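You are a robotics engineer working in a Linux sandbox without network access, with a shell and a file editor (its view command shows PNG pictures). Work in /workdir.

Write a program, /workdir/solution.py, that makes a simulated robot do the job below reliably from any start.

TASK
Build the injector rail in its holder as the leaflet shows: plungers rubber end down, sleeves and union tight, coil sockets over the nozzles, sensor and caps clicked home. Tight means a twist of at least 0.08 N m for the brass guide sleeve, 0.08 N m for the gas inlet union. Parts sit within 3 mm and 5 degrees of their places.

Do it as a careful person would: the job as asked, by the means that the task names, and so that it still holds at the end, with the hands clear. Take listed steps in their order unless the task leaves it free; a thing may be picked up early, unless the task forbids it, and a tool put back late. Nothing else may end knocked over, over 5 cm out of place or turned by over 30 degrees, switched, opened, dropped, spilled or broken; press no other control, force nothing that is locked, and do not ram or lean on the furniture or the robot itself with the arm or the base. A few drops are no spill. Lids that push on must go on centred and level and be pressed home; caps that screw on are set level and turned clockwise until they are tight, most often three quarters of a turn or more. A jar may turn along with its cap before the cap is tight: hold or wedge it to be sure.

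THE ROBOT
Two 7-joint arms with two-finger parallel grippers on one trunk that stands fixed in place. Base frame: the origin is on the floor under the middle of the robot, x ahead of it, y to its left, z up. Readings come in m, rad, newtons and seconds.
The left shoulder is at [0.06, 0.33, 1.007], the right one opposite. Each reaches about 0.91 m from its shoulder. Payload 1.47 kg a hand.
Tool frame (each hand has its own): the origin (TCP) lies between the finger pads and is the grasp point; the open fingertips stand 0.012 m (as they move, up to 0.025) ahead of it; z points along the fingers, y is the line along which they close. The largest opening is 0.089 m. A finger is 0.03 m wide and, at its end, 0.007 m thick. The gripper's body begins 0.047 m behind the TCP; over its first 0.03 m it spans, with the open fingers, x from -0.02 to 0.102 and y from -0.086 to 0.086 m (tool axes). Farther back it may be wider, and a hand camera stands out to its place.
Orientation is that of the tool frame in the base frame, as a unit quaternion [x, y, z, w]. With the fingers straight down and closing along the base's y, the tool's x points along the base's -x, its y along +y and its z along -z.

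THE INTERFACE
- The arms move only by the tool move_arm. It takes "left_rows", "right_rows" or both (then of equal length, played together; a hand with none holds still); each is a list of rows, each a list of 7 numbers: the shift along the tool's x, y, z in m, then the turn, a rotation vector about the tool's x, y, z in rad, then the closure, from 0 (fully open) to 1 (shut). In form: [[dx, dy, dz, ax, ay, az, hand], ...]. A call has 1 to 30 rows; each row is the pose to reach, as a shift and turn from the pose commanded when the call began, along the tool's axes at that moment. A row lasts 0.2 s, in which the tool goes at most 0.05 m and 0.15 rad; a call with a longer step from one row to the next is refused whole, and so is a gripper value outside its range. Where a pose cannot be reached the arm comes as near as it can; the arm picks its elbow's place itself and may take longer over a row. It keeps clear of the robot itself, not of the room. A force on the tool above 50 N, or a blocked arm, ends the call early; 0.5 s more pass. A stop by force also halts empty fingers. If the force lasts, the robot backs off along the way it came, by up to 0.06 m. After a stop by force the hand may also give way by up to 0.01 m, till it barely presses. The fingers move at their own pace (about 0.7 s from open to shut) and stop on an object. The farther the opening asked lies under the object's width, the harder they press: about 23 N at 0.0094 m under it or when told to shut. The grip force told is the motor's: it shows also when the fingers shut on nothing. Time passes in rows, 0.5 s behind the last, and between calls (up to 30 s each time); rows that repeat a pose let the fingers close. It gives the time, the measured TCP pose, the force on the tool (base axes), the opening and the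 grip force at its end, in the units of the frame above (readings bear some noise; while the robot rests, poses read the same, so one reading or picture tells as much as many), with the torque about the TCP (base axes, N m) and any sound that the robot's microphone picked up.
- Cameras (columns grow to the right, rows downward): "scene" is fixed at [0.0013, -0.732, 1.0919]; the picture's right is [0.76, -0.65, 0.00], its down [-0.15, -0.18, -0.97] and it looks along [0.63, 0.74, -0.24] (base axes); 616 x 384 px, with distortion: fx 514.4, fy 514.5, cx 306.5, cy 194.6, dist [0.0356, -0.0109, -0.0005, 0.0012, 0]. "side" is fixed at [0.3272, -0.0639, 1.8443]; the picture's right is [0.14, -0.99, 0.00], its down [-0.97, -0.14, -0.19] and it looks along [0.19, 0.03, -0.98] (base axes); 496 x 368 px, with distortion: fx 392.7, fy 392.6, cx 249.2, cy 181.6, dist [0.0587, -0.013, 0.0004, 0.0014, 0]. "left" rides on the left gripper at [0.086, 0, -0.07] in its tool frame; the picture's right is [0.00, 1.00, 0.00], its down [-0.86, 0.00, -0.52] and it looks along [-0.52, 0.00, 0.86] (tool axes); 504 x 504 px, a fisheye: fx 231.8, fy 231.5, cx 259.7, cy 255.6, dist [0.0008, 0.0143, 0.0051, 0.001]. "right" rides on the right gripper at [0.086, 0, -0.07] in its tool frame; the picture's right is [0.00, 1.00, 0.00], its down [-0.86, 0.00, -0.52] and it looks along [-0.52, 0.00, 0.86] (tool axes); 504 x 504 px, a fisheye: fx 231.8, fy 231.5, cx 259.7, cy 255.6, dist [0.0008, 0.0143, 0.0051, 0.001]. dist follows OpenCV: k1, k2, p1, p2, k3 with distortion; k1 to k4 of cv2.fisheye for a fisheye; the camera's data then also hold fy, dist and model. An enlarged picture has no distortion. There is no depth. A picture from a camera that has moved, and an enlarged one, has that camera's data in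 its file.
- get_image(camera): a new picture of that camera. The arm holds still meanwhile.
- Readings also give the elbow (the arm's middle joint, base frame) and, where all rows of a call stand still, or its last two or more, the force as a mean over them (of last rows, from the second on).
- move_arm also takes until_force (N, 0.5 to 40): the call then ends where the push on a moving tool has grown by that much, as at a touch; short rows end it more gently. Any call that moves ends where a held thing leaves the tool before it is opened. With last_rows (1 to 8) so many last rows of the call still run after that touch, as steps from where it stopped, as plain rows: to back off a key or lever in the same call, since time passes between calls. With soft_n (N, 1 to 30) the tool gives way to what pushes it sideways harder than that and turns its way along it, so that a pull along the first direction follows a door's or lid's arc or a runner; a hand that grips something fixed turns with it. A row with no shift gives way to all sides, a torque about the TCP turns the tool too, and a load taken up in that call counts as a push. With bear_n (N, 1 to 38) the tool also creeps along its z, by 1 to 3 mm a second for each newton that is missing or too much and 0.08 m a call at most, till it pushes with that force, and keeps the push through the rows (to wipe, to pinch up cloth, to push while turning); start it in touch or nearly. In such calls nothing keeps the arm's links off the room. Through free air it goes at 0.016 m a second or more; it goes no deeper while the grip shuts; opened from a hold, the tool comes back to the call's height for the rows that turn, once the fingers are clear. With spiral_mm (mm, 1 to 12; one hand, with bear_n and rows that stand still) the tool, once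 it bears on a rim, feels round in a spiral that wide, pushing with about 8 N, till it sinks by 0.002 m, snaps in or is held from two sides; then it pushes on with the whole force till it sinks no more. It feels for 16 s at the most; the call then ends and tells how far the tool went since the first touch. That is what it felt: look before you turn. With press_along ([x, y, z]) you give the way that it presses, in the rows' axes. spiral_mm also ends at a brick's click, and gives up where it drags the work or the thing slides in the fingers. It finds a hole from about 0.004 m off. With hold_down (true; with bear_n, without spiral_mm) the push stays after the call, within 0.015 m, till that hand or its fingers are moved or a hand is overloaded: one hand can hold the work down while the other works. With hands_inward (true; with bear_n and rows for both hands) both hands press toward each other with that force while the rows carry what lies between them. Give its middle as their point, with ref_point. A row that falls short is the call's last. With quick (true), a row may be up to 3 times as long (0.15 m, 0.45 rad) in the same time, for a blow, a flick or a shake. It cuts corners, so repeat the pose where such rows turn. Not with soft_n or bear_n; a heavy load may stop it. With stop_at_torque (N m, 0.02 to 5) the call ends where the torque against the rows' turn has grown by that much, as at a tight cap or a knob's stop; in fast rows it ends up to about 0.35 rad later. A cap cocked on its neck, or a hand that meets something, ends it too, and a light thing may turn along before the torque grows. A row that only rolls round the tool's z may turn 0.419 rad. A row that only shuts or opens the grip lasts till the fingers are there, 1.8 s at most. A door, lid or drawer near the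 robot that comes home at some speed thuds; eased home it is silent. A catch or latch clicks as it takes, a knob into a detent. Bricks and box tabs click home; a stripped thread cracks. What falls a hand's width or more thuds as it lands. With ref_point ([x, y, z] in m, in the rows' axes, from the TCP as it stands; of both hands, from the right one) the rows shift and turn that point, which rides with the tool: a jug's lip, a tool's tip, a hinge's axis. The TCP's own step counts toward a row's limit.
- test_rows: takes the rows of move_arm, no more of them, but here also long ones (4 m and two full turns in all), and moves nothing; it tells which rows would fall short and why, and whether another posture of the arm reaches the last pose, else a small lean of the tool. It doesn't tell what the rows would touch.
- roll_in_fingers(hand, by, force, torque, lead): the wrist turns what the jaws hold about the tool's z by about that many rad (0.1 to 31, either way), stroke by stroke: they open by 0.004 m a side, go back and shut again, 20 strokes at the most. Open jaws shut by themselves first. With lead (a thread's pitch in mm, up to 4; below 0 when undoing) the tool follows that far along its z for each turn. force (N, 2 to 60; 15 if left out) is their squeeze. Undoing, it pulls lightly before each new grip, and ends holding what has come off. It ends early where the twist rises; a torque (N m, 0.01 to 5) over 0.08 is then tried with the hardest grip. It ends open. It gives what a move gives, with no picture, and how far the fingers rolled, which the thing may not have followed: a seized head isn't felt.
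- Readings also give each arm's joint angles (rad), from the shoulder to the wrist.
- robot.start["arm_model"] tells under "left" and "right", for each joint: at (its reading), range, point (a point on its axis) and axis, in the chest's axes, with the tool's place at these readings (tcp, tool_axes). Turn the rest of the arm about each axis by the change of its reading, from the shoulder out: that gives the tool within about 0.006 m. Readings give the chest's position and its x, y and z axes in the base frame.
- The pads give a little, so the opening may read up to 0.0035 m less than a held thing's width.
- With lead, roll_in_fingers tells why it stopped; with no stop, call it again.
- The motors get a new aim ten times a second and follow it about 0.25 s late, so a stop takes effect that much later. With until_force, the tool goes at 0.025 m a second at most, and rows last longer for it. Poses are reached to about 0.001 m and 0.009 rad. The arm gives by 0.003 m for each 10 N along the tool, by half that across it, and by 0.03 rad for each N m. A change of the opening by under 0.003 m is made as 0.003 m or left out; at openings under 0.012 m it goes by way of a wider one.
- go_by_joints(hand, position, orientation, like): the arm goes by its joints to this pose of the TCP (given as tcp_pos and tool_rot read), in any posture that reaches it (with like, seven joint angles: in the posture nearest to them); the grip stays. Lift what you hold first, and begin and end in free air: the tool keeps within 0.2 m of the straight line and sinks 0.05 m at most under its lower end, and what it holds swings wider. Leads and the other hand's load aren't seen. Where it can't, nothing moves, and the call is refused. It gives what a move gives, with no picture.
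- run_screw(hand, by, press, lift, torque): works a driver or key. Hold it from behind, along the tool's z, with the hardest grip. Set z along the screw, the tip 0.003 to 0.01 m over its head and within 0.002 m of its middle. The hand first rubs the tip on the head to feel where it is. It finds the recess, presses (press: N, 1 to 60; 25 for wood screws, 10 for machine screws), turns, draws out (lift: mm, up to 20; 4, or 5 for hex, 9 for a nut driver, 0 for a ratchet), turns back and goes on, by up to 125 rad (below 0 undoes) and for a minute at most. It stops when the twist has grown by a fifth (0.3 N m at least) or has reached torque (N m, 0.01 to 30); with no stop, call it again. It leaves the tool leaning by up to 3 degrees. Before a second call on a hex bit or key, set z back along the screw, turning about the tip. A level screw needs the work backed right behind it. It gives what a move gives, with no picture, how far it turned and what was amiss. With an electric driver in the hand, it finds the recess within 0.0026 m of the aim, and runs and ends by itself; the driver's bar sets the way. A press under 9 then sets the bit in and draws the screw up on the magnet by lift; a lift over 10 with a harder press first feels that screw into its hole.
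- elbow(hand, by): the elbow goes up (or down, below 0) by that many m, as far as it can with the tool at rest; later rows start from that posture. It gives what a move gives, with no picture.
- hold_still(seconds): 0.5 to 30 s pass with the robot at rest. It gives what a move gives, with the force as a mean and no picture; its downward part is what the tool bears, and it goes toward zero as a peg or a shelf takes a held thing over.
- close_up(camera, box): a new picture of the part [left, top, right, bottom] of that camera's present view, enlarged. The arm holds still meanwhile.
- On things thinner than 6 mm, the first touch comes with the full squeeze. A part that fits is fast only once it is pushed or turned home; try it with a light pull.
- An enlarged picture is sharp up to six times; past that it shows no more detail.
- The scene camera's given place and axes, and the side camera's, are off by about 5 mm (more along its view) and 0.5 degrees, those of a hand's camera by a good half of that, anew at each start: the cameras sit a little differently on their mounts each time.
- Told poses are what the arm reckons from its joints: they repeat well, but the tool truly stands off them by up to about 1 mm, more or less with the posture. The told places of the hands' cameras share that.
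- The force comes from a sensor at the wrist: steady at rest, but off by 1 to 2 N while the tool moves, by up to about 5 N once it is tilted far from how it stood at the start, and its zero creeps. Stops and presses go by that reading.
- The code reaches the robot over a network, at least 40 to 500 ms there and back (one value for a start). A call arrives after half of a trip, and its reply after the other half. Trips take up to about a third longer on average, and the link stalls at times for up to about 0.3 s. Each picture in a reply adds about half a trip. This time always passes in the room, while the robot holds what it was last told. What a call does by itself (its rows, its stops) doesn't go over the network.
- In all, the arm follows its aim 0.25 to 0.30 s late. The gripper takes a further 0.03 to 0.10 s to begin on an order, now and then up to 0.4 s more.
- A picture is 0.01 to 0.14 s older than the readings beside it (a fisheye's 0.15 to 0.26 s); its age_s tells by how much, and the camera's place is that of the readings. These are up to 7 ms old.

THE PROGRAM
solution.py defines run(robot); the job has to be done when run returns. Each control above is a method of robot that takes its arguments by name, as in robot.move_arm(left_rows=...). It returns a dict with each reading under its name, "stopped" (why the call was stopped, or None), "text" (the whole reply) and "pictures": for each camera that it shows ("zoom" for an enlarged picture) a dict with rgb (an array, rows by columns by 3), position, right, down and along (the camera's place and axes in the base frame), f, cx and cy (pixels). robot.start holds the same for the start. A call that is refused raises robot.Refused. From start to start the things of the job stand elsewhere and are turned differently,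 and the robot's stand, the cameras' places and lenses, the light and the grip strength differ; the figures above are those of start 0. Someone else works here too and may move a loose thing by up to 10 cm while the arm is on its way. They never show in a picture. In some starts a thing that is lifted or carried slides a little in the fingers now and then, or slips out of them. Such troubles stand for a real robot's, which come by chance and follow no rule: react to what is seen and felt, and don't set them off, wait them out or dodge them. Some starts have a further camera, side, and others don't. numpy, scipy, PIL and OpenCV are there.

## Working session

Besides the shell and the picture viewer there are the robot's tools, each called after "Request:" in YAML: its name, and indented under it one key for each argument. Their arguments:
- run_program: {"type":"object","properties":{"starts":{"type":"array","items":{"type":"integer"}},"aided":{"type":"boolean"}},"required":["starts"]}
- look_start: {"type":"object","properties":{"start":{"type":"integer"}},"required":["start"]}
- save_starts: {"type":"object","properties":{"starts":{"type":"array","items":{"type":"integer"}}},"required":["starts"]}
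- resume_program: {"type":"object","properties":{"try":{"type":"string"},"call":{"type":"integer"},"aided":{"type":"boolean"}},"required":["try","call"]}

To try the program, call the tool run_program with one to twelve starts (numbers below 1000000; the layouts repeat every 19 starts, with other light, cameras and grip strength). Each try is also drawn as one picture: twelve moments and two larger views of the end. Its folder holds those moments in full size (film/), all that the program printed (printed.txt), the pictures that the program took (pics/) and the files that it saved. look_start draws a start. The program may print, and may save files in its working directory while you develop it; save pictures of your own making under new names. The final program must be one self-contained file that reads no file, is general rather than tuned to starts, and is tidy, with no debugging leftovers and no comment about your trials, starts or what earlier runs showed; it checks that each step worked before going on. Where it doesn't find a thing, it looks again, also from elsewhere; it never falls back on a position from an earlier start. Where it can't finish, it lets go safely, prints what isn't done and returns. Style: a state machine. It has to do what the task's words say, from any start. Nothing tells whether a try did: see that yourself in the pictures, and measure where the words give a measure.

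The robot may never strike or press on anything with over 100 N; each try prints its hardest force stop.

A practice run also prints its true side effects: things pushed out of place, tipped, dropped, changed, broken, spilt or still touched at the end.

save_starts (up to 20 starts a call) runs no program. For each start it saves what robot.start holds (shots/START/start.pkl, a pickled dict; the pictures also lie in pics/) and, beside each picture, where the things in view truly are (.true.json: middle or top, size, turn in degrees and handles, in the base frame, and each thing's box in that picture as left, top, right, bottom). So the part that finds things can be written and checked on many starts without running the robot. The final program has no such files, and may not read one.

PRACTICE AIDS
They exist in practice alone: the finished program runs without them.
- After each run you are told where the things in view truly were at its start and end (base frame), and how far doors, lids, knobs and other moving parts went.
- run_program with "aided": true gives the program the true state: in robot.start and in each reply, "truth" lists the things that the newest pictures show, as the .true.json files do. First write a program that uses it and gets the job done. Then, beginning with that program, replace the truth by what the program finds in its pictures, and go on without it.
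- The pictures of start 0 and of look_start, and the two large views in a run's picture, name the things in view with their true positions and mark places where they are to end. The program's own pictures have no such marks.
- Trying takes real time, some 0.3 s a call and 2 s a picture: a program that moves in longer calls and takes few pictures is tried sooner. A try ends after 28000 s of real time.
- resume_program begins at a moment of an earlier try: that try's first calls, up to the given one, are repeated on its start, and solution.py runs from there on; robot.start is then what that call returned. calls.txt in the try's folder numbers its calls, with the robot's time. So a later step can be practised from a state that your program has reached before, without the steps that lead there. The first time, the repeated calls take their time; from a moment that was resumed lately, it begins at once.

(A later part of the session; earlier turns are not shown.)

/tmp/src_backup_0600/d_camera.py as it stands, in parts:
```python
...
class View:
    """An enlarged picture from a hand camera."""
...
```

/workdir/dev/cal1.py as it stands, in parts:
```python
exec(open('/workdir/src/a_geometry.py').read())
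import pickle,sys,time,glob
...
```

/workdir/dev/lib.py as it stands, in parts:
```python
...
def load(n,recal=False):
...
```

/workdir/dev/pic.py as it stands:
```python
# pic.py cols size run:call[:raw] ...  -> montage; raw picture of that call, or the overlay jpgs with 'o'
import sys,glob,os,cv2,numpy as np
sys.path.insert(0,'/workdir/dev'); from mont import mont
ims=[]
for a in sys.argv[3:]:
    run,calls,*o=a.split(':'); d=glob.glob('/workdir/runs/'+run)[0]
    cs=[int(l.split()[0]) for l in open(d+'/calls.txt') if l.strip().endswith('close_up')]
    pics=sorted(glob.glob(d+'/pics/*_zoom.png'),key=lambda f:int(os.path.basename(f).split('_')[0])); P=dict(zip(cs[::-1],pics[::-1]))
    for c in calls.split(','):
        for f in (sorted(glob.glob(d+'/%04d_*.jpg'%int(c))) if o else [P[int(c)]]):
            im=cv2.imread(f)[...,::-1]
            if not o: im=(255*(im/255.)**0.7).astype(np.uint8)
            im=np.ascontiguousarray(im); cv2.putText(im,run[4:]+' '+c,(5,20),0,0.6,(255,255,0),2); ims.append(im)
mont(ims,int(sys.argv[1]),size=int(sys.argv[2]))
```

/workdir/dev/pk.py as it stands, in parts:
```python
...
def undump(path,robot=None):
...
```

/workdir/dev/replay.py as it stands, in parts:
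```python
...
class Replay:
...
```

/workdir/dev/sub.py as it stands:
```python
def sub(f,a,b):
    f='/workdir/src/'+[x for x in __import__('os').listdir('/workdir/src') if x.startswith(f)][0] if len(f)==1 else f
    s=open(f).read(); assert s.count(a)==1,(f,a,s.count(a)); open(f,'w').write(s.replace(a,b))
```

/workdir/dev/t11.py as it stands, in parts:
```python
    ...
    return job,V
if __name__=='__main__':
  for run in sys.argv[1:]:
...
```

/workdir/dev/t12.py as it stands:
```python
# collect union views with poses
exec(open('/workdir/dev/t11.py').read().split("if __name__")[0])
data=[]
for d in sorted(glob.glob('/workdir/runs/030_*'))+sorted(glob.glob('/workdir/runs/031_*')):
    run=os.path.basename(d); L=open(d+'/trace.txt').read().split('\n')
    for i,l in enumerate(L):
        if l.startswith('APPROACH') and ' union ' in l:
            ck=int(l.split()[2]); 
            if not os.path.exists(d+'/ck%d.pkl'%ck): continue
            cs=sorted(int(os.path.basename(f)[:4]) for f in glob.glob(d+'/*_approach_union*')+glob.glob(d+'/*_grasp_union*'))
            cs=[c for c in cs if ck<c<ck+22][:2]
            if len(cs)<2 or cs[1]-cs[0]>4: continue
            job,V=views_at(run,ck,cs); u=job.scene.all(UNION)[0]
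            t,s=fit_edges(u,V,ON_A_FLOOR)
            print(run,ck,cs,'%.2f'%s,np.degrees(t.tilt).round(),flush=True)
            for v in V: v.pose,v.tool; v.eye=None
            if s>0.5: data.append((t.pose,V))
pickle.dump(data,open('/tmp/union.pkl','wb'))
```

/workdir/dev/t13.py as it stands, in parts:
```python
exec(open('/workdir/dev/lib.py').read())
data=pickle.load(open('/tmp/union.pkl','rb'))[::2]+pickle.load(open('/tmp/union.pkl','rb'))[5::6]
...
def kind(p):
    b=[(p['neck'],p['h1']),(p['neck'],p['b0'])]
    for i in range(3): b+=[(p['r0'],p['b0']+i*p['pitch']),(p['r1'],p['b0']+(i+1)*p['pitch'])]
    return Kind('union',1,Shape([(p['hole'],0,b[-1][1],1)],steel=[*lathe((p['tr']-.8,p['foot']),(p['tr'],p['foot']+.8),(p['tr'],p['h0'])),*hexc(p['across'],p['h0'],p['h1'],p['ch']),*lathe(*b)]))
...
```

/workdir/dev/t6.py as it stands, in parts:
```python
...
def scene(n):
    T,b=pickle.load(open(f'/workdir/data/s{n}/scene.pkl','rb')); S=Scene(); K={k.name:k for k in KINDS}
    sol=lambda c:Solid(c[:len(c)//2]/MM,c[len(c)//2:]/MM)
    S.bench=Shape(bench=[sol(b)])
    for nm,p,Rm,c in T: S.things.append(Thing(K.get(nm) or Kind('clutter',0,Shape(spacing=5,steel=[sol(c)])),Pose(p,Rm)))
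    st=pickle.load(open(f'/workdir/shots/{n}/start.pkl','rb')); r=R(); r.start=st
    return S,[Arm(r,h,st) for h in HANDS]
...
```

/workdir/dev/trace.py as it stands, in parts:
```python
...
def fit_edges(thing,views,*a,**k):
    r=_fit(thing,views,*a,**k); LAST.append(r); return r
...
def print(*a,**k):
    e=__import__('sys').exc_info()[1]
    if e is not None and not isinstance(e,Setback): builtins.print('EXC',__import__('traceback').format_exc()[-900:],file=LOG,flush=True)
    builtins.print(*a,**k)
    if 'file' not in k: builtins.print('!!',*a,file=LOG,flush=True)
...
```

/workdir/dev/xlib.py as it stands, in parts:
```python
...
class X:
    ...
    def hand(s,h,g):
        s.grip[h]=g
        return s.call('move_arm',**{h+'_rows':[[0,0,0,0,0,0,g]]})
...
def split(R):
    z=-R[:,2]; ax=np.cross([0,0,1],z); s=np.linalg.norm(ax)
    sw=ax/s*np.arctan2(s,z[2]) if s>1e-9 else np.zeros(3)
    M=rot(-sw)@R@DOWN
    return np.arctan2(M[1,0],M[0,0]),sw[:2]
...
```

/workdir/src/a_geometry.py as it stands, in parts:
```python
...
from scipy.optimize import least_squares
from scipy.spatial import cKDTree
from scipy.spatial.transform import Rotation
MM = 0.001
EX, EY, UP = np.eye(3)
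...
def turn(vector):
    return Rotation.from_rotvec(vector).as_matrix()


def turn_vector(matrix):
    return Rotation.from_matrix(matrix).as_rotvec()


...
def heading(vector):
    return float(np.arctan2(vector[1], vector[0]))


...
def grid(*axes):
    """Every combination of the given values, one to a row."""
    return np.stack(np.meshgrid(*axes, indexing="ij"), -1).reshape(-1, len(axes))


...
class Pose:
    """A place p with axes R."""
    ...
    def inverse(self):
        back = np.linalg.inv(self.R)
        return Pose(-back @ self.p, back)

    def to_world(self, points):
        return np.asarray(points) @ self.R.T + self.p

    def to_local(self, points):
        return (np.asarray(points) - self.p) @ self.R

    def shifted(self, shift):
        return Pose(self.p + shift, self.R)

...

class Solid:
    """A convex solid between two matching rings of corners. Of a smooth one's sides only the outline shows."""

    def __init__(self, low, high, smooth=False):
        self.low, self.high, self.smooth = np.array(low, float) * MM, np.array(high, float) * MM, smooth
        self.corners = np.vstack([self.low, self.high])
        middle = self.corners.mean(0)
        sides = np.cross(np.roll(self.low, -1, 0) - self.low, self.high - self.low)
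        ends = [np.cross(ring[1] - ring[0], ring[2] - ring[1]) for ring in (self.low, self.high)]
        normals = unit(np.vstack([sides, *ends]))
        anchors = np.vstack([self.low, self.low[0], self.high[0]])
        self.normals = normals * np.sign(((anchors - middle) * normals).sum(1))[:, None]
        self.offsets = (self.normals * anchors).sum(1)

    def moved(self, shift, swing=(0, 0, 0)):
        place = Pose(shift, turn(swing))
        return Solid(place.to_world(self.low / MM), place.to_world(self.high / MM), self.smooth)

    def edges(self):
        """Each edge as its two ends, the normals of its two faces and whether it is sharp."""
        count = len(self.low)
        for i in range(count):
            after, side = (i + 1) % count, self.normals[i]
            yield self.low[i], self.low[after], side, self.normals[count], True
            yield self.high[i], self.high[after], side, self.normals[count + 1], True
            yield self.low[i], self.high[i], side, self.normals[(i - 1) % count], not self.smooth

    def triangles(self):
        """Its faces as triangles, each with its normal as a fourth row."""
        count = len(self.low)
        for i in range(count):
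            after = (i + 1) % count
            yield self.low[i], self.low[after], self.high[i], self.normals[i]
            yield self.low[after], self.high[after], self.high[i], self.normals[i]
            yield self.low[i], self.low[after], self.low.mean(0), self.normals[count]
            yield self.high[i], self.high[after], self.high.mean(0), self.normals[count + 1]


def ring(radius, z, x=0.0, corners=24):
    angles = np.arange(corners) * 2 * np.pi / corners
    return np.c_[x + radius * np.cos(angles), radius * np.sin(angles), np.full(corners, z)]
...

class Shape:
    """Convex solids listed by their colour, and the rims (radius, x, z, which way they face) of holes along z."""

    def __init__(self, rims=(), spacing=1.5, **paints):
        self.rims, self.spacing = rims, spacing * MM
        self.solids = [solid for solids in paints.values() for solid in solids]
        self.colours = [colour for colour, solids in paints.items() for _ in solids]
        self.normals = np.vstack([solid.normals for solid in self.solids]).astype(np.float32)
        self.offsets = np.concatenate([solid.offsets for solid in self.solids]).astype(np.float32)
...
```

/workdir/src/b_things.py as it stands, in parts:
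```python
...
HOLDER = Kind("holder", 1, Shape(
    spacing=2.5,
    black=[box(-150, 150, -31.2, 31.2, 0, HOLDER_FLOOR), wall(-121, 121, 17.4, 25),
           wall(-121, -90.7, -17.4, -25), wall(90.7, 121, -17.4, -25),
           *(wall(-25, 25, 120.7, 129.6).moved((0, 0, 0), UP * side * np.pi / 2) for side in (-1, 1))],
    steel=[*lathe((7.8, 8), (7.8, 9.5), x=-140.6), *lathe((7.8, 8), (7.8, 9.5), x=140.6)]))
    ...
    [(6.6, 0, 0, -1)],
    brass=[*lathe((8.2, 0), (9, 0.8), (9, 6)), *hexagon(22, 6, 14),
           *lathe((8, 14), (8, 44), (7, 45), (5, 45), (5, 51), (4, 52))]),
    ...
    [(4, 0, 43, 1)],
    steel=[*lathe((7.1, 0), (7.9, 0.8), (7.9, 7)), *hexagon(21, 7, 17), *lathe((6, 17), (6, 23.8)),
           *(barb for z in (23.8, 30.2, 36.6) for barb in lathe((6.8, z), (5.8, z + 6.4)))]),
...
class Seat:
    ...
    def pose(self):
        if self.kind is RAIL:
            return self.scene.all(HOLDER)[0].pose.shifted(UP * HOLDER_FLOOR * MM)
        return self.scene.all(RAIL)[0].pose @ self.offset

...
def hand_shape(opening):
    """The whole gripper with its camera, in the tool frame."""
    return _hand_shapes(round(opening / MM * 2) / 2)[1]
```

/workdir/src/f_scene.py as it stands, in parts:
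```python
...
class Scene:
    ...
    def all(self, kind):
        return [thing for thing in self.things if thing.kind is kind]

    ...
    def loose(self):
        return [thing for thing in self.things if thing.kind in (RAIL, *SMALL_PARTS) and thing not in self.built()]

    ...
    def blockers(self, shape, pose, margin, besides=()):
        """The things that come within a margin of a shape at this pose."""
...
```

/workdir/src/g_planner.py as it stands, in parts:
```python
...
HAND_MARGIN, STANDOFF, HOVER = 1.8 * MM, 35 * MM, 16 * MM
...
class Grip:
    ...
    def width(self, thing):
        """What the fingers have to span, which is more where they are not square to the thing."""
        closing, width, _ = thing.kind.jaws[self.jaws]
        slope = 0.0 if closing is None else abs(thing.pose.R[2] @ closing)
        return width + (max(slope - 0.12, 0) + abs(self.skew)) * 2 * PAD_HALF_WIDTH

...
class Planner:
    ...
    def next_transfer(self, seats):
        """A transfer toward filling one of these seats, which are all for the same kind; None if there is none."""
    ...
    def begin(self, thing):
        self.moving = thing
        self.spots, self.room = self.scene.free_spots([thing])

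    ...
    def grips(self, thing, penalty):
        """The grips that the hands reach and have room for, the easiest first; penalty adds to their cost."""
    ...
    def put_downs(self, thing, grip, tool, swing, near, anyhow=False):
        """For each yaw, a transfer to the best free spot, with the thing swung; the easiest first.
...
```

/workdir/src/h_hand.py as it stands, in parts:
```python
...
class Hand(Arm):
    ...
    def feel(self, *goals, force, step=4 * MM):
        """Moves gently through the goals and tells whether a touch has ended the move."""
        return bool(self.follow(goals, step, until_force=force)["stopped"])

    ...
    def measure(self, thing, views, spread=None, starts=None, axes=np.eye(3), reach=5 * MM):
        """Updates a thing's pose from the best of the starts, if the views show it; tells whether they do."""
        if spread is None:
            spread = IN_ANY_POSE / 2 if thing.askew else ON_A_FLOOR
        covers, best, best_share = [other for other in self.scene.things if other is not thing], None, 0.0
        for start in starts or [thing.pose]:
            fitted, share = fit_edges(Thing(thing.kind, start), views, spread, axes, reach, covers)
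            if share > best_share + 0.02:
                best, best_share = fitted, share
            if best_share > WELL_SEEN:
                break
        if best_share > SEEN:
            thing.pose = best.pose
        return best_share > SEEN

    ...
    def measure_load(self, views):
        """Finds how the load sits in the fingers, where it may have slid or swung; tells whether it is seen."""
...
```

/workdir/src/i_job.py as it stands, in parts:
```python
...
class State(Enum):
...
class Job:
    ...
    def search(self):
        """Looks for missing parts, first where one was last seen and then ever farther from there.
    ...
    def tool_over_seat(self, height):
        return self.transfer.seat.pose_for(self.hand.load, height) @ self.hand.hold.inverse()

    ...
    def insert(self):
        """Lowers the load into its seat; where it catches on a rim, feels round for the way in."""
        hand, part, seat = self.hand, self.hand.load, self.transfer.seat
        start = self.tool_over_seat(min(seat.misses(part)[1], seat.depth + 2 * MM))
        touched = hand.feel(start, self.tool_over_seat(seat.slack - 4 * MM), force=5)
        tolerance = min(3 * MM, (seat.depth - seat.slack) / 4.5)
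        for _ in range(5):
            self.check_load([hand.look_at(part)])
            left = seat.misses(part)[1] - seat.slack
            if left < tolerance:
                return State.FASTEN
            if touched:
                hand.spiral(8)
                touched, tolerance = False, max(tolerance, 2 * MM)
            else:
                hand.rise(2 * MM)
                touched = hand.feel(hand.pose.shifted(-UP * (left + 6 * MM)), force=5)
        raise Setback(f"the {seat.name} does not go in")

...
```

```bash
cd /workdir; cat > dev/why.py <<'E'
# why.py run ck kind : why is there no transfer
exec(open('/workdir/dev/lib.py').read())
import collections
def why(job,part):
    P=job.planner; P.banned.clear(); P.begin(part); S=job.scene
    print(part.kind.name,part.middle,'tilt',np.degrees(part.tilt).round(),'head',np.degrees(heading(part.pose.axis)).round(),'bottom',part.bottom/MM,'in holder',S.all(HOLDER)[0].pose.to_local(part.middle)/MM)
    C=collections.Counter(); o=P.opening_for
    def of(grip,thing,tool):
        r=o(grip,thing,tool); w=grip.width(thing)
        if r: C[grip.hand.hand,'ok']+=1
        else:
            b=[t.kind.name for t in S.blockers(hand_shape(w+4.5*MM),tool,HAND_MARGIN,[part])]
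            C[grip.hand.hand,','.join(sorted(set(b))) or 'other']+=1
        return r
    P.opening_for=of; G=list(P.grips(part,lambda g:0.)); P.opening_for=o
    print('  ',dict(C))
    for g,t in G[:4]: print('   ',g.hand.hand,g.jaws,np.degrees([g.yaw,g.lean]).round(),g.offset,g.skew,g.opening,len(list(P.put_downs(part,g,t,np.eye(3),part.middle))))
    seats=[s for s in S.seats if not s.part and s.kind is part.kind]
    t=time.time(); tr=P.next_transfer(seats); print('   next',tr and (tr.thing.kind.name,tr.goal.p),time.time()-t)
if __name__=='__main__':
  for a in sys.argv[1:]:
    run,ck=a.split(':'); job=undump(glob.glob('/workdir/runs/'+run)[0]+'/ck%s.pkl'%ck)
    k=next(s.kind for s in job.scene.seats if not s.part)
    for p in job.scene.loose():
        if p.kind is k: why(job,p)
E
python dev/why.py 031_start40:497 031_start48:982 031_start38:765 031_start49:615
```

```text
sensor [0.56 0.26 0.02] tilt 48.0 head -0.0 bottom 0.6943561894038963 in holder [-157.9   -23.58   16.04]
   {('left', 'block,holder'): 58, ('left', 'block'): 80, ('right', 'block'): 55, ('right', 'block,holder'): 18, ('left', 'block,holder,rail'): 1}
   next None 2.2105395793914795
cap [0.68 0.09 0.01] tilt 148.0 head -177.0 bottom -0.32590273988649526 in holder [-88.41  40.17   9.13]
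   {('right', 'cap,coil,holder,rail,sensor,sleeve'): 18, ('right', 'cap,coil,holder,rail,sleeve'): 12, ('right', 'cap,coil,rail,sensor,sleeve'): 2, ('right', 'cap,coil,holder,plunger,rail,sensor,sleeve'): 29, ('left', 'holder'): 12, ('left', 'cap,coil,holder,rail,sleeve'): 13, ('left', 'holder,rail'): 20, ('left', 'cap,coil,holder,rail,sensor,sleeve'): 24, ('left', 'coil,holder'): 7, ('right', 'block,cap,coil,holder,plunger,rail,sensor,sleeve'): 8, ('left', 'cap,coil,holder,rail'): 5, ('left', 'cap,coil,rail,sensor,sleeve'): 2, ('left', 'coil,holder,rail'): 4, ('left', 'cap,coil,holder'): 4, ('left', 'block,holder'): 4, ('right', 'cap,coil,holder'): 4, ('left', 'cap,holder'): 3, ('right', 'coil,holder,plunger,rail,sensor,sleeve'): 3, ('left', 'cap,coil,holder,plunger,rail,sensor,sleeve'): 14, ('left', 'coil,holder,rail,sleeve'): 2, ('left', 'block'): 7, ('left', 'coil,holder,rail,sensor,sleeve'): 2, ('left', 'block,cap,holder,sleeve'): 2, ('right', 'block'): 2, ('right', 'cap,coil,holder,rail,sensor'): 2, ('left', 'block,coil'): 3, ('left', 'block,coil,holder'): 2, ('right', 'block,cap,coil,holder,plunger,rail,sleeve'): 6, ('right', 'block,coil'): 2, ('left', 'block,cap,coil,sleeve'): 1, ('left', 'coil,holder,rail,sensor'): 1, ('left', 'cap,holder,rail'): 2, ('left', 'holder,rail,sensor'): 1, ('left', 'block,cap,coil,holder,rail,sleeve'): 1, ('left', 'cap,coil,holder,rail,sensor'): 4, ('left', 'block,cap,sleeve'): 1, ('left', 'block,cap,coil,holder,plunger,rail,sleeve'): 2, ('left', 'block,cap'): 2, ('left', 'cap,holder,sleeve'): 1}
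   next None 1.2274940013885498
union [ 0.82 -0.04  0.01] tilt 97.0 head 29.0 bottom -0.6887085812891363 in holder [ 83.58 133.77   9.17]
   {('right', 'leaflet'): 18, ('left', 'leaflet'): 5, ('right', 'other'): 1, ('left', 'leaflet,sensor,sleeve'): 1, ('right', 'holder,plunger,rail,sleeve'): 1, ('left', 'plunger,sleeve'): 3, ('left', 'other'): 1, ('right', 'leaflet,rail,sleeve'): 1, ('left', 'leaflet,sleeve'): 1}
   next None 0.4908289909362793
union [ 0.86 -0.1   0.01] tilt 97.0 head 151.0 bottom 0.9218506494557149 in holder [193.35 179.49  11.1 ]
   {('right', 'leaflet'): 22, ('right', 'leaflet,sleeve'): 3, ('right', 'leaflet,plunger,rail,sleeve'): 3}
   next None 0.4713714122772217
```

```bash
cd /workdir; ls runs | cut -d_ -f1 | uniq -c | tr '\n' ' '; cat > /tmp/s.py <<'E'
import glob,re
n=0
for f in sorted(glob.glob('/workdir/runs/0*/trace.txt')):
    L=open(f).read().split('\n')
    for i,l in enumerate(L):
        if l.startswith('!!') and 'slipped out' in l:
            a=next((x for x in L[i::-1] if x.startswith('APPROACH')),''); fo=next((x for x in L[i:i+40] if "found [(" in x or 'found in seat' in x),'NOT FOUND')
            a=re.sub(r'APPROACH call \d+ t \d+ real \d+','',a); a=re.sub(r' (left|right) jaws.*->',' ->',a)
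            print(f.split('/')[3][:3],f.split('/')[3][9:],l.split(':')[0][3:],re.sub(r' +',' ',a),'|',re.sub(r"array|doubts.*|found|[ ']+",'',fo)); n+=1
print(n)
E
python /tmp/s.py
```

```text
      1 002       1 003       1 004       6 005       1 006       1 007       1 008       1 009      12 010       6 011       1 012       1 013       1 014       1 015       1 016       1 017       1 018       1 019       1 020       1 021       1 022       4 023      10 024       1 025       1 026       1 027       8 028       1 029      12 030       8 031 023 2 grasp  cap [ 0.62 -0.33 0.01] tilt 0 -> cap D | [(cap,([0.63,-0.33,0.01]),0)]
024 1 grasp  plunger [0.62 0.14 0.02] tilt 0 -> plunger A | [(plunger,([0.64,0.13,0.01]),90)]
024 11 grasp  rail [0.52 0.07 0.01] tilt 0 -> rail | [(rail,([0.5,0.11,0.02]),0)]
024 12 align  cap [0.62 0.48 0.01] tilt 0 -> cap B | [(cap,([0.62,0.4,0.01]),90)]
024 16 put_down  plunger [0.82 0.29 0.01] tilt 90 -> [ 0.48 -0.02 0. ] | [(plunger,([0.81,0.28,0.01]),90)]
024 16 put_down  plunger [ 0.48 -0.02 0.01] tilt 90 -> [ 0.48 -0.02 0. ] | [(plunger,([0.48,-0.02,0.02]),0)]
024 16 grasp  sleeve [ 0.48 -0.04 0.02] tilt 0 -> sleeve B | [(sleeve,([0.48,-0.04,0.02]),0)]
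024 6 grasp  sleeve [0.48 0.04 0.01] tilt 96 -> [ 0.48 -0.04 0. ] | [(sleeve,([0.46,0.04,0.01]),96)]
024 6 grasp  coil [ 0.66 -0.03 0.02] tilt 0 -> coil A | [(coil,([0.68,0.01,0.01]),90)]
028 16 grasp  rail [ 0.53 -0.07 0.01] tilt 0 -> rail | [(rail,([0.53,-0.07,0.01]),0)]
028 16 put_down  rail [ 0.52 -0.06 0.02] tilt 0 -> [ 0.52 -0.04 0. ] | [(rail,([0.52,-0.05,0.02]),0)]
028 16 align  rail [ 0.52 -0.05 0.02] tilt 0 -> rail | [(rail,([0.58,-0.05,0.02]),0)]
028 16 grasp  coil [0.52 0.15 0.01] tilt 90 -> [ 0.48 -0. 0. ] | [(coil,([0.51,0.16,0.01]),90)]
030 23 grasp  coil [0.63 0.02 0.02] tilt 0 -> [0.54 0. 0. ] | [(coil,([0.63,0.02,0.02]),0)]
030 23 align  coil [ 0.76 -0.35 0.02] tilt 0 -> coil D | inseat[(coil,([0.68,-0.11,0.08]),6)]
030 23 put_down  cap [0.67 0.36 0.01] tilt 0 -> [ 0.48 -0.02 0. ] | [(cap,([0.48,-0.02,0.01]),0)]
030 33 grasp  plunger [0.52 0.36 0.02] tilt 0 -> plunger C | [(plunger,([0.52,0.37,0.01]),90)]
030 33 align  coil [ 0.32 -0.09 0.01] tilt 0 -> coil C | [(coil,([0.46,0.02,0.02]),90)]
030 34 put_down  sleeve [ 0.61 -0.31 0.01] tilt 96 -> [ 0.46 -0.04 0. ] | inseat[(sleeve,([0.59,-0.06,0.06]),8)]
031 41 put_down  rail [0.68 0.04 0.03] tilt 99 -> [0.51 0.04 0.02] | [(rail,([0.53,0.07,0.02]),0)]
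031 45 grasp  rail [ 0.63 -0. 0.03] tilt 29 -> [0.48 0. 0. ] | [(rail,([0.63,-0.,0.03]),27)]
031 48 grasp  sleeve [ 0.52 -0.2 0.01] tilt 96 -> [ 0.48 -0.12 0. ] | inseat[(sleeve,([0.63,0.06,0.08]),7)]
031 48 align  sensor [0.48 0.1 0.02] tilt 0 -> sensor | [(sensor,([0.45,0.09,0.01]),90)]
031 48 align  coil [0.64 0.31 0.02] tilt 0 -> coil C | inseat[(coil,([0.63,0.06,0.06]),5)]
031 48 grasp  coil [0.58 0.44 0.01] tilt 180 -> [0.51 0.05 0.03] | [(coil,([0.57,0.46,0.01]),180)]
031 48 put_down  coil [0.57 0.46 0.01] tilt 180 -> [0.5 0.05 0.03] | [(coil,([0.42,0.02,0.01]),180)]
031 48 put_down  coil [0.42 0.02 0.01] tilt 180 -> [0.49 0.03 0.03] | [(coil,([0.51,-0.12,0.02]),0)]
27
```

```bash
cd /workdir; for c in 411 412 414 415 432 434 435; do grep "^$c " runs/031_start45/calls.log | tr ';' '\n' | grep -vE "right_|chest|force|torque|elbow" | tr '\n' ';' | cut -c1-620; echo; done; grep -h "^!! [a-z_]*:" runs/030_*/trace.txt | sort | uniq -c | sort -rn
```

```text
411 test_rows {'left_rows': 3} | every row is in reach;

412 move_arm {'left_rows': 11} | time: 684.9 ; left_tcp_pos: [0.6348, -0.0205, 0.8432] ; left_tool_rot: [0.997, 0.079, -0.001, -0.001] ; left_width: 0.012 ; left_joint angles: [0.225, 0.922, 0.559, 1.136, -0.469, 1.208, 0.922] ; left joints allow a turn about the tool's z of: [4.189, -2.269] ;

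414 move_arm {'left_rows': 4} | time: 686.6 ; left_tcp_pos: [0.6358, -0.0204, 0.8368] ; left_tool_rot: [0.997, 0.078, 0.001, 0.006] ; left_width: 0.012 ; left_joint angles: [0.215, 0.923, 0.559, 1.159, -0.466, 1.173, 0.922] ; left joints allow a turn about the tool's z of: [4.189, -2.443] ;

415 move_arm {'left_rows': 3} | time: 687.8 ; left_tcp_pos: [0.6372, -0.0194, 0.8355] ; left_tool_rot: [0.997, 0.08, 0.004, 0.006] ; left_width: 0.012 ; left_joint angles: [0.213, 0.922, 0.553, 1.166, -0.469, 1.162, 0.925] ; left joints allow a turn about the tool's z of: [4.189, -2.443] ;

432 move_arm {'left_rows': 9} | time: 710.1 ; left_tcp_pos: [0.6342, -0.0215, 0.8441] ; left_tool_rot: [0.962, 0.273, 0.0, -0.003] ; left_width: 0.012 ; left_joint angles: [0.265, 0.904, 0.489, 1.138, -0.412, 1.196, 1.297] ; left joints allow a turn about the tool's z of: [4.538, -1.92] ;

434 move_arm {'left_rows': 4} | time: 711.6 ; left_tcp_pos: [0.6371, -0.0195, 0.8361] ; left_tool_rot: [0.961, 0.276, 0.004, 0.005] ; left_width: 0.012 ; left_joint angles: [0.253, 0.902, 0.485, 1.168, -0.412, 1.152, 1.297] ; left joints allow a turn about the tool's z of: [4.538, -1.92] ;

435 move_arm {'left_rows': 3} | time: 712.9 ; left_tcp_pos: [0.636, -0.02, 0.8357] ; left_tool_rot: [0.962, 0.273, 0.003, 0.005] ; left_width: 0.012 ; left_joint angles: [0.253, 0.902, 0.485, 1.169, -0.412, 1.154, 1.295] ; left joints allow a turn about the tool's z of: [4.538, -1.92] ;

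     15 !! grasp: a sleeve has moved
      3 !! approach: a sleeve is not where it was
      3 !! approach: a coil is not where it was
      2 !! approach: a sensor is not where it was
      2 !! align: a coil slipped out of the fingers
      1 !! verify: the rail is not home
      1 !! put_down: a sleeve slipped out of the fingers
      1 !! put_down: a cap slipped out of the fingers
      1 !! grasp: a plunger slipped out of the fingers
      1 !! grasp: a coil slipped out of the fingers
      1 !! align: the coil C does not come to rest over its seat
```

```bash
cd /workdir; cat > /tmp/s.py <<'E'
import glob,re,collections,numpy as np,sys
S=collections.defaultdict(list); SL=dict(rail=0,plunger=0,sleeve=4,sensor=2,union=float(sys.argv[2]),coil=0,cap=1)
for f in sorted(glob.glob('/workdir/runs/%s_*/trace.txt'%sys.argv[1])):
    L=open(f).read().split('\n')
    for i,l in enumerate(L):
        if l.startswith('FASTEN'):
            m=re.search(r'measure (\w+) load share ([\d.]+) n (\d+) first ([\d.]+) d \[(.*?)\] \[(.*?)\]',L[i-1]); b=re.findall(r'\[([^\[\]]*?)\]',L[i-2])
            if not m or len(b)<3: continue
            z=float(b[-2].split()[2])-float(m.group(5).split()[2])-SL[m.group(1)]
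            S[m.group(1),'spiral' if 'spiral' in L[i-2] else 'touch' if 'TOUCH' in L[i-2] else 'none'].append(round(z,1))
for k,v in sorted(S.items()): print(k,len(v),sorted(v) if len(v)<22 else np.percentile(v,[0,5,50,95,100]))
E
python /tmp/s.py "03[01]" 4.5
```

```text
('cap', 'spiral') 38 [-4.2   -2.46  -1.7   -0.685 -0.3  ]
('cap', 'touch') 5 [-2.6, -2.0, -1.7, -1.1, -0.8]
('coil', 'none') 5 [-1.9, -1.8, -1.7, -1.5, -1.2]
('coil', 'spiral') 16 [-0.9, -0.7, -0.5, -0.4, -0.1, 0.1, 0.1, 0.2, 0.2, 0.4, 0.4, 0.4, 0.4, 0.5, 1.0, 2.9]
('coil', 'touch') 23 [-2.3  -1.98 -0.9   0.89  1.3 ]
('plunger', 'none') 1 [-1.2]
('plunger', 'spiral') 26 [-2.7   -1.575 -0.7    0.1    0.3  ]
('plunger', 'touch') 48 [-0.9   -0.865 -0.3    0.3    0.7  ]
('rail', 'spiral') 13 [-1.2, -1.1, -1.0, -0.9, -0.9, -0.9, -0.8, -0.8, -0.6, -0.6, -0.3, -0.3, -0.2]
('rail', 'touch') 8 [-1.3, -0.9, -0.9, -0.8, -0.7, -0.6, -0.5, -0.5]
('sensor', 'none') 1 [-1.0]
('sensor', 'spiral') 10 [-1.1, -1.0, -1.0, -0.7, -0.7, -0.7, -0.6, -0.1, -0.1, -0.1]
('sensor', 'touch') 4 [-1.2, -1.0, -0.9, -0.9]
('sleeve', 'none') 1 [-1.5]
('sleeve', 'spiral') 1 [-0.4]
('sleeve', 'touch') 62 [-0.9   -0.695 -0.2    0.4    0.7  ]
('union', 'none') 2 [-3.2, -2.6]
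('union', 'spiral') 2 [-1.4, -0.8]
('union', 'touch') 9 [-1.4, -1.1, -1.1, -0.7, -0.5, -0.4, -0.2, 0.1, 0.3]
```

```bash
cd /workdir; python - <<'E'
exec(open('dev/sub.py').read())
sub('h','if share > best_share + 0.02:','if share > best_share + 0.05:')
sub('i','''        touched = hand.feel(start, self.tool_over_seat(seat.slack - 4 * MM), force=5)
''','''        beyond = (8 if seat.fastening == "screw" else 4) * MM
        touched = hand.feel(start, self.tool_over_seat(seat.slack - beyond), force=5)
''')
E
cat > dev/t14.py <<'E'
# replay the looks at a held part: how far does the estimate of the hold drift?
exec(open('/workdir/dev/t11.py').read().split("if __name__")[0])
name=sys.argv[1]; kind=_K[name]; out=[]
for d in sorted(glob.glob('/workdir/runs/03[01]_*')):
    run=os.path.basename(d); L=open(d+'/trace.txt').read().split('\n')
    for i,l in enumerate(L):
        if l.startswith('APPROACH') and ' %s '%name in l and '-> '+name in l:
            ck=int(l.split()[2]); end=next((x for x in L[i+1:] if x.startswith(('FASTEN','RECOVER','PLAN'))),'')
            if not end.startswith('FASTEN') or not os.path.exists(d+'/ck%d.pkl'%ck): continue
            end=int(end.split()[2]); R=Replay(run,ck); job=R.job; job.state=State.PLAN
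            cs=[c for c in sorted(R.pics) if ck<c<=end]; mid=np.array(re.search(r'\[(.*?)\]',l).group(1).split(),float)
            u=min([t for t in job.scene.loose() if t.kind is kind],key=lambda t:np.linalg.norm(t.middle-mid)); h=job.hands[' right ' in l]; D=[]
            for n,c in enumerate(cs):
                prev=max(k for k in R.replies if k<c and 'left_tcp_pos' in R.replies[k]); h.readings.update(R.replies[prev])
                p=json.load(open(R.pics[c])); p['rgb']=cv2.imread(R.pics[c][:-4]+'png')[...,::-1].copy(); V=[View(p,h.eye)]
                if n<2: h.measure(u,V)
                if n==1:
                    hold=h.pose.inverse()@u.pose; h.hold=h0=hold.shifted(-EY*hold.to_world(kind.jaws[0][2])[1]); h.load=u
                if n>1:
                    u.pose=h.pose@h.hold; h.measure_load(V); s=fit_edges(u,V,np.full(6,1e-5),reach=1.9*MM)[1]
                    D.append([s,(h.hold.p-h0.p)[0]/MM,(h.hold.to_world(kind.shape.middle)-h0.to_world(kind.shape.middle))[2]/MM,np.degrees(turn_vector(h.hold.R@h0.R.T))[1]])
            print(run,ck,' | '.join('%.2f %.1f %.1f %.1f'%tuple(x) for x in D),flush=True); out+=D[:-1]
print(np.mean(out,0),np.std(out,0))
E
python dev/t14.py union
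```

```text
030_start20 448 0.85 -0.1 0.2 0.0 | 0.84 -0.1 0.0 0.1 | 0.83 -0.2 0.2 0.1 | 0.76 -0.1 0.2 0.6
030_start23 495 0.84 -0.0 0.2 -0.1 | 0.81 0.0 0.4 0.0 | 0.82 -0.0 0.4 0.0 | 0.78 -0.1 0.2 0.1
030_start24 410 0.85 0.1 0.4 0.1 | 0.83 0.0 0.5 0.0 | 0.84 0.1 0.5 0.2 | 0.79 1.0 0.7 1.8
030_start27 458 0.85 0.0 0.3 0.1 | 0.83 -0.2 0.2 0.1 | 0.62 0.4 0.3 2.0
030_start28 396 0.85 -0.3 0.6 -0.3 | 0.81 -0.2 0.4 0.2 | 0.84 -0.1 0.6 0.1 | 0.70 0.2 0.5 1.2
030_start32 379 0.79 0.0 0.1 0.1 | 0.81 -0.2 0.1 0.1 | 0.73 0.5 0.4 2.3
030_start33 440 0.84 -0.0 0.0 -0.0 | 0.84 -0.0 -0.1 -0.0 | 0.85 0.3 0.2 0.1 | 0.80 -1.8 -0.1 -2.7
030_start34 460 0.83 0.1 0.5 -0.1 | 0.84 0.0 0.1 0.1 | 0.83 0.2 0.2 0.1 | 0.79 1.3 -0.0 2.6
030_start35 468 0.81 -0.1 0.4 -0.0 | 0.80 -0.3 0.4 0.1 | 0.70 -0.4 0.5 0.9
030_start36 387 0.83 -0.1 0.1 -0.1 | 0.82 -0.1 0.6 0.2 | 0.83 -0.3 0.4 0.3 | 0.76 0.4 0.6 1.7
031_start38 718 0.80 -0.0 0.1 0.2 | 0.83 -0.0 0.2 0.3 | 0.84 -0.1 -0.1 0.5 | 0.81 0.1 0.2 0.5 | 0.79 0.1 0.0 0.5
031_start48 592 0.79 0.1 -0.3 0.1 | 0.80 0.3 -0.1 0.1 | 0.79 0.2 -0.1 0.2
031_start56 604 0.85 -0.2 0.4 -0.2 | 0.81 -0.2 0.4 -0.0 | 0.65 -0.5 0.4 0.2 | 0.68 -0.1 0.2 1.5
[ 0.82 -0.05  0.25  0.09] [0.03 0.16 0.22 0.16]
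```

```bash
cd /workdir; (python dev/t14.py coil | tail -1; python dev/t14.py sleeve | tail -1; python dev/t14.py sensor | tail -1) > /tmp/a.txt 2>&1 & (python dev/t14.py cap | tail -1; python dev/t14.py plunger | tail -1) > /tmp/b.txt 2>&1; wait; cat /tmp/a.txt /tmp/b.txt; python dev/pic.py 4 470 $(for f in $(ls runs/030_start23/*align_coil* | head -2; ls runs/030_start33/*approach_coil* | head -1;  ls runs/030_start33/*approach_cap* | head -1); do r=$(echo $f | cut -d/ -f2); c=$(basename $f | cut -c1-4 | sed 's/^0*//'); echo $r:$c $r:$c:o; done) && echo ok
```

```text
[ 0.76  0.67 -0.22  1.11] [0.07 1.3  0.58 1.64]
[0.82 0.14 0.06 0.14] [0.03 0.26 0.29 0.24]
[ 0.81  0.05 -0.11 -0.23] [0.02 0.22 0.24 0.18]
[ 0.83 -0.6   0.46 -0.75] [0.05 0.26 0.34 0.32]
[ 0.84  0.3  -0.26 -0.13] [0.06 0.3  0.41 0.27]
ok
```

View /workdir/pics/t.png

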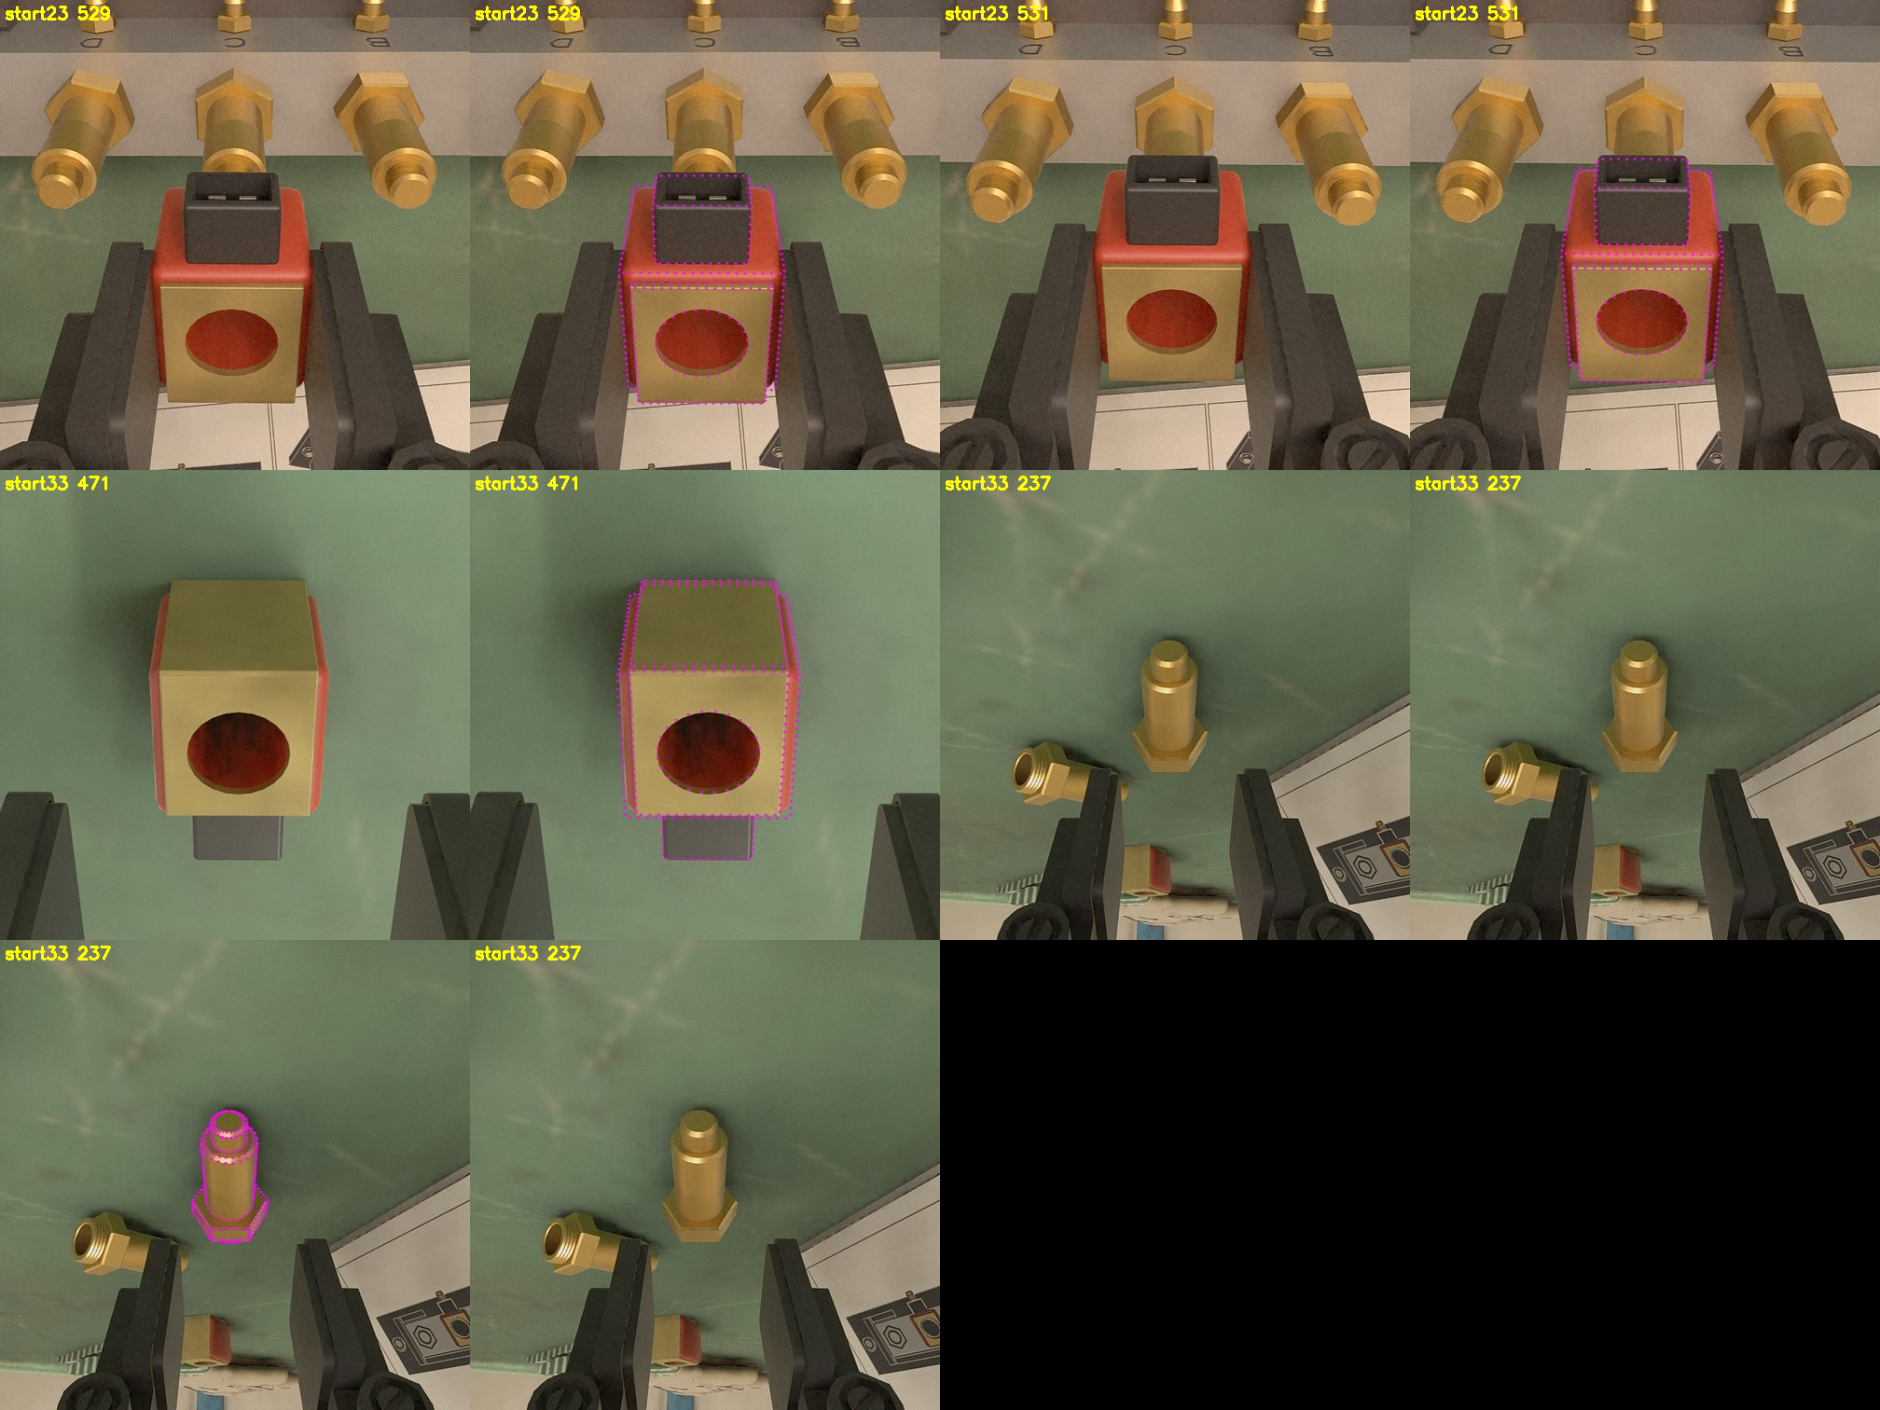

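```bash
cd /workdir; cp -r src /tmp/src_backup_0730; python - <<'E'
exec(open('dev/sub.py').read())
s=open('src/a_geometry.py').read()
a=s.index('class Solid:'); b=s.index('class Shape:')
s=s[:a]+'''class Solid:
    """The convex hull of some corners. A blunt edge of it shows only where it is part of the outline."""

    def __init__(self, *corners):
        self.corners = np.vstack(corners) * MM
        hull = ConvexHull(self.corners)
        self.faces, self.neighbours, self.face_normals = hull.simplices, hull.neighbors, hull.equations[:, :3]
        planes = np.unique(hull.equations.round(7), axis=0)
        self.normals, self.offsets = planes[:, :3], -planes[:, 3]

    def moved(self, shift, swing=(0, 0, 0)):
        return Solid(Pose(shift, turn(swing)).to_world(self.corners / MM))

    def edges(self):
        """Each edge as its two ends, the normals of its two faces and whether it is sharp."""
        for (face, corner), other in np.ndenumerate(self.neighbours):
            first, second = self.face_normals[[face, other]]
            if other > face and first @ second < 0.9999:
                yield *self.corners[np.delete(self.faces[face], corner)], first, second, first @ second < 0.82

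    def triangles(self):
        """Its faces as triangles, each with its normal as a fourth row."""
        return np.hstack([self.corners[self.faces], self.face_normals[:, None]])


def ring(radius, z, x=0.0, corners=24):
    angles = np.arange(corners) * 2 * np.pi / corners
    return np.c_[x + radius * np.cos(angles), radius * np.sin(angles), np.full(corners, z)]


def lathe(*profile, x=0.0, corners=24):
    """A turned body from its (radius, z) profile."""
    swell = 1 + (np.pi / corners) ** 2 / 3
    return [Solid(ring(r0 * swell, z0, x, corners), ring(r1 * swell, z1, x, corners))
            for (r0, z0), (r1, z1) in zip(profile, profile[1:]) if z1 > z0]


def hexagon(across, z0, z1, chamfer=0.7):
    profile = (across - 2 * chamfer, z0), (across, z0 + chamfer), (across, z1 - chamfer), (across - 2 * chamfer, z1)
    return Solid(*(ring(width / np.sqrt(3), z, corners=6) for width, z in profile))


def prism(x0, x1, outline):
    """A bar along x with this (y, z) outline."""
    return Solid([(x, *corner) for x in (x0, x1) for corner in outline])


def box(x0, x1, y0, y1, z0, z1, rounding=0.0):
    corners = grid(*((low + rounding, high - rounding) for low, high in ((x0, x1), (y0, y1), (z0, z1))))
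    ball = np.vstack([ring(np.cos(angle), np.sin(angle), corners=12) for angle in np.arange(-3, 4) * np.pi / 6])
    return Solid(*corners[:, None] + rounding * ball) if rounding else Solid(corners)


'''+s[b:]
s=s.replace('from scipy.spatial import cKDTree','from scipy.spatial import ConvexHull, cKDTree')
open('src/a_geometry.py','w').write(s)
sub('b','*hexagon(22, 6, 14),','hexagon(22, 6, 14),')
sub('b','*hexagon(21, 7, 17),','hexagon(21, 7, 17),')
E
sed -i 's/^data=\[\]/data=[]; name=sys.argv[1]/; s/'"' union '"'/" %s "%name/; s/\*_approach_union\*'"'"'/*_approach_%s*'"'"'%name/; s/\*_grasp_union\*'"'"'/*_grasp_%s*'"'"'%name/; s/u=job.scene.all(UNION)\[0\]/mid=np.array(re.search(r"\\[(.*?)\\]",l).group(1).split(),float); u=min(job.scene.all(_K[name]),key=lambda t:np.linalg.norm(t.middle-mid))/; s/\/tmp\/union.pkl'"'"'/\/tmp\/%s.pkl'"'"'%name/' dev/t12.py; sed -i 's/^        if l.startswith(.APPROACH.) and " %s "%name in l:/        if l.startswith("APPROACH") and l.split()[7]==name and len(data)<60:/' dev/t12.py; cat dev/t12.py; python dev/t12.py coil | awk '{print $(NF-1),$NF}' | tr '\n' ';' & python dev/t12.py cap | awk '{print $(NF-1),$NF}' | tr '\n' ';'; wait
```

```text
# collect union views with poses
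exec(open('/workdir/dev/t11.py').read().split("if __name__")[0])
data=[]; name=sys.argv[1]
for d in sorted(glob.glob('/workdir/runs/030_*'))+sorted(glob.glob('/workdir/runs/031_*')):
    run=os.path.basename(d); L=open(d+'/trace.txt').read().split('\n')
    for i,l in enumerate(L):
        if l.startswith("APPROACH") and l.split()[7]==name and len(data)<60:
            ck=int(l.split()[2]); 
            if not os.path.exists(d+'/ck%d.pkl'%ck): continue
            cs=sorted(int(os.path.basename(f)[:4]) for f in glob.glob(d+'/*_approach_%s*'%name)+glob.glob(d+'/*_grasp_%s*'%name))
            cs=[c for c in cs if ck<c<ck+22][:2]
            if len(cs)<2 or cs[1]-cs[0]>4: continue
            job,V=views_at(run,ck,cs); mid=np.array(re.search(r"\[(.*?)\]",l).group(1).split(),float); u=min(job.scene.all(_K[name]),key=lambda t:np.linalg.norm(t.middle-mid))
            t,s=fit_edges(u,V,ON_A_FLOOR)
            print(run,ck,cs,'%.2f'%s,np.degrees(t.tilt).round(),flush=True)
            for v in V: v.pose,v.tool; v.eye=None
            if s>0.5: data.append((t.pose,V))
pickle.dump(data,open('/tmp/%s.pkl'%name,'wb'))
0.83 0.0;0.72 0.0;0.68 0.0;0.85 0.0;0.85 0.0;0.82 0.0;0.82 0.0;0.77 0.0;0.77 0.0;0.78 0.0;0.81 0.0;0.77 0.0;0.75 0.0;0.73 0.0;0.78 0.0;0.78 0.0;0.77 0.0;0.76 0.0;0.71 0.0;0.75 0.0;0.74 0.0;0.74 0.0;0.71 0.0;0.81 0.0;0.81 0.0;0.72 0.0;0.77 0.0;0.57 0.0;0.76 0.0;0.69 0.0;0.79 0.0;0.85 0.0;0.85 0.0;0.73 0.0;0.86 0.0;0.87 0.0;0.76 0.0;0.81 0.0;0.85 0.0;0.73 0.0;0.78 0.0;0.70 0.0;0.70 0.0;0.75 0.0;0.77 0.0;0.73 0.0;0.82 0.0;0.83 0.0;0.74 0.0;0.77 0.0;0.75 0.0;0.78 0.0;0.74 0.0;0.75 0.0;0.72 0.0;0.52 0.0;0.68 0.0;0.70 0.0;0.76 0.0;0.73 0.0;0.66 0.0;0.76 0.0;0.74 0.0;0.77 0.0;0.70 0.0;0.70 0.0;0.77 0.0;0.67 0.0;0.81 0.0;0.68 0.0;0.66 0.0;0.62 0.0;0.82 0.0;0.68 0.0;0.73 0.0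;0.65 0.0;0.80 0.0;0.78 0.0;0.70 0.0;0.73 0.0;0.76 0.0;0.71 0.0;0.66 0.0;0.67 0.0;0.70 0.0;0.69 0.0;0.76 0.0;0.68 0.0;0.68 0.0;0.68 0.0;0.65 0.0;0.74 0.0;0.67 90.0;0.71 90.0;0.76 90.0;0.73 0.0;0.74 0.0;0.74 0.0;0.75 0.0;0.70 0.0;0.67 0.0;0.73 0.0;0.66 0.0;0.71 0.0;0.73 0.0;0.74 0.0;0.80 0.0;0.78 0.0;0.68 0.0;0.76 0.0;0.69 0.0;0.75 0.0;0.76 0.0;0.68 0.0;0.59 180.0;0.61 180.0;
```

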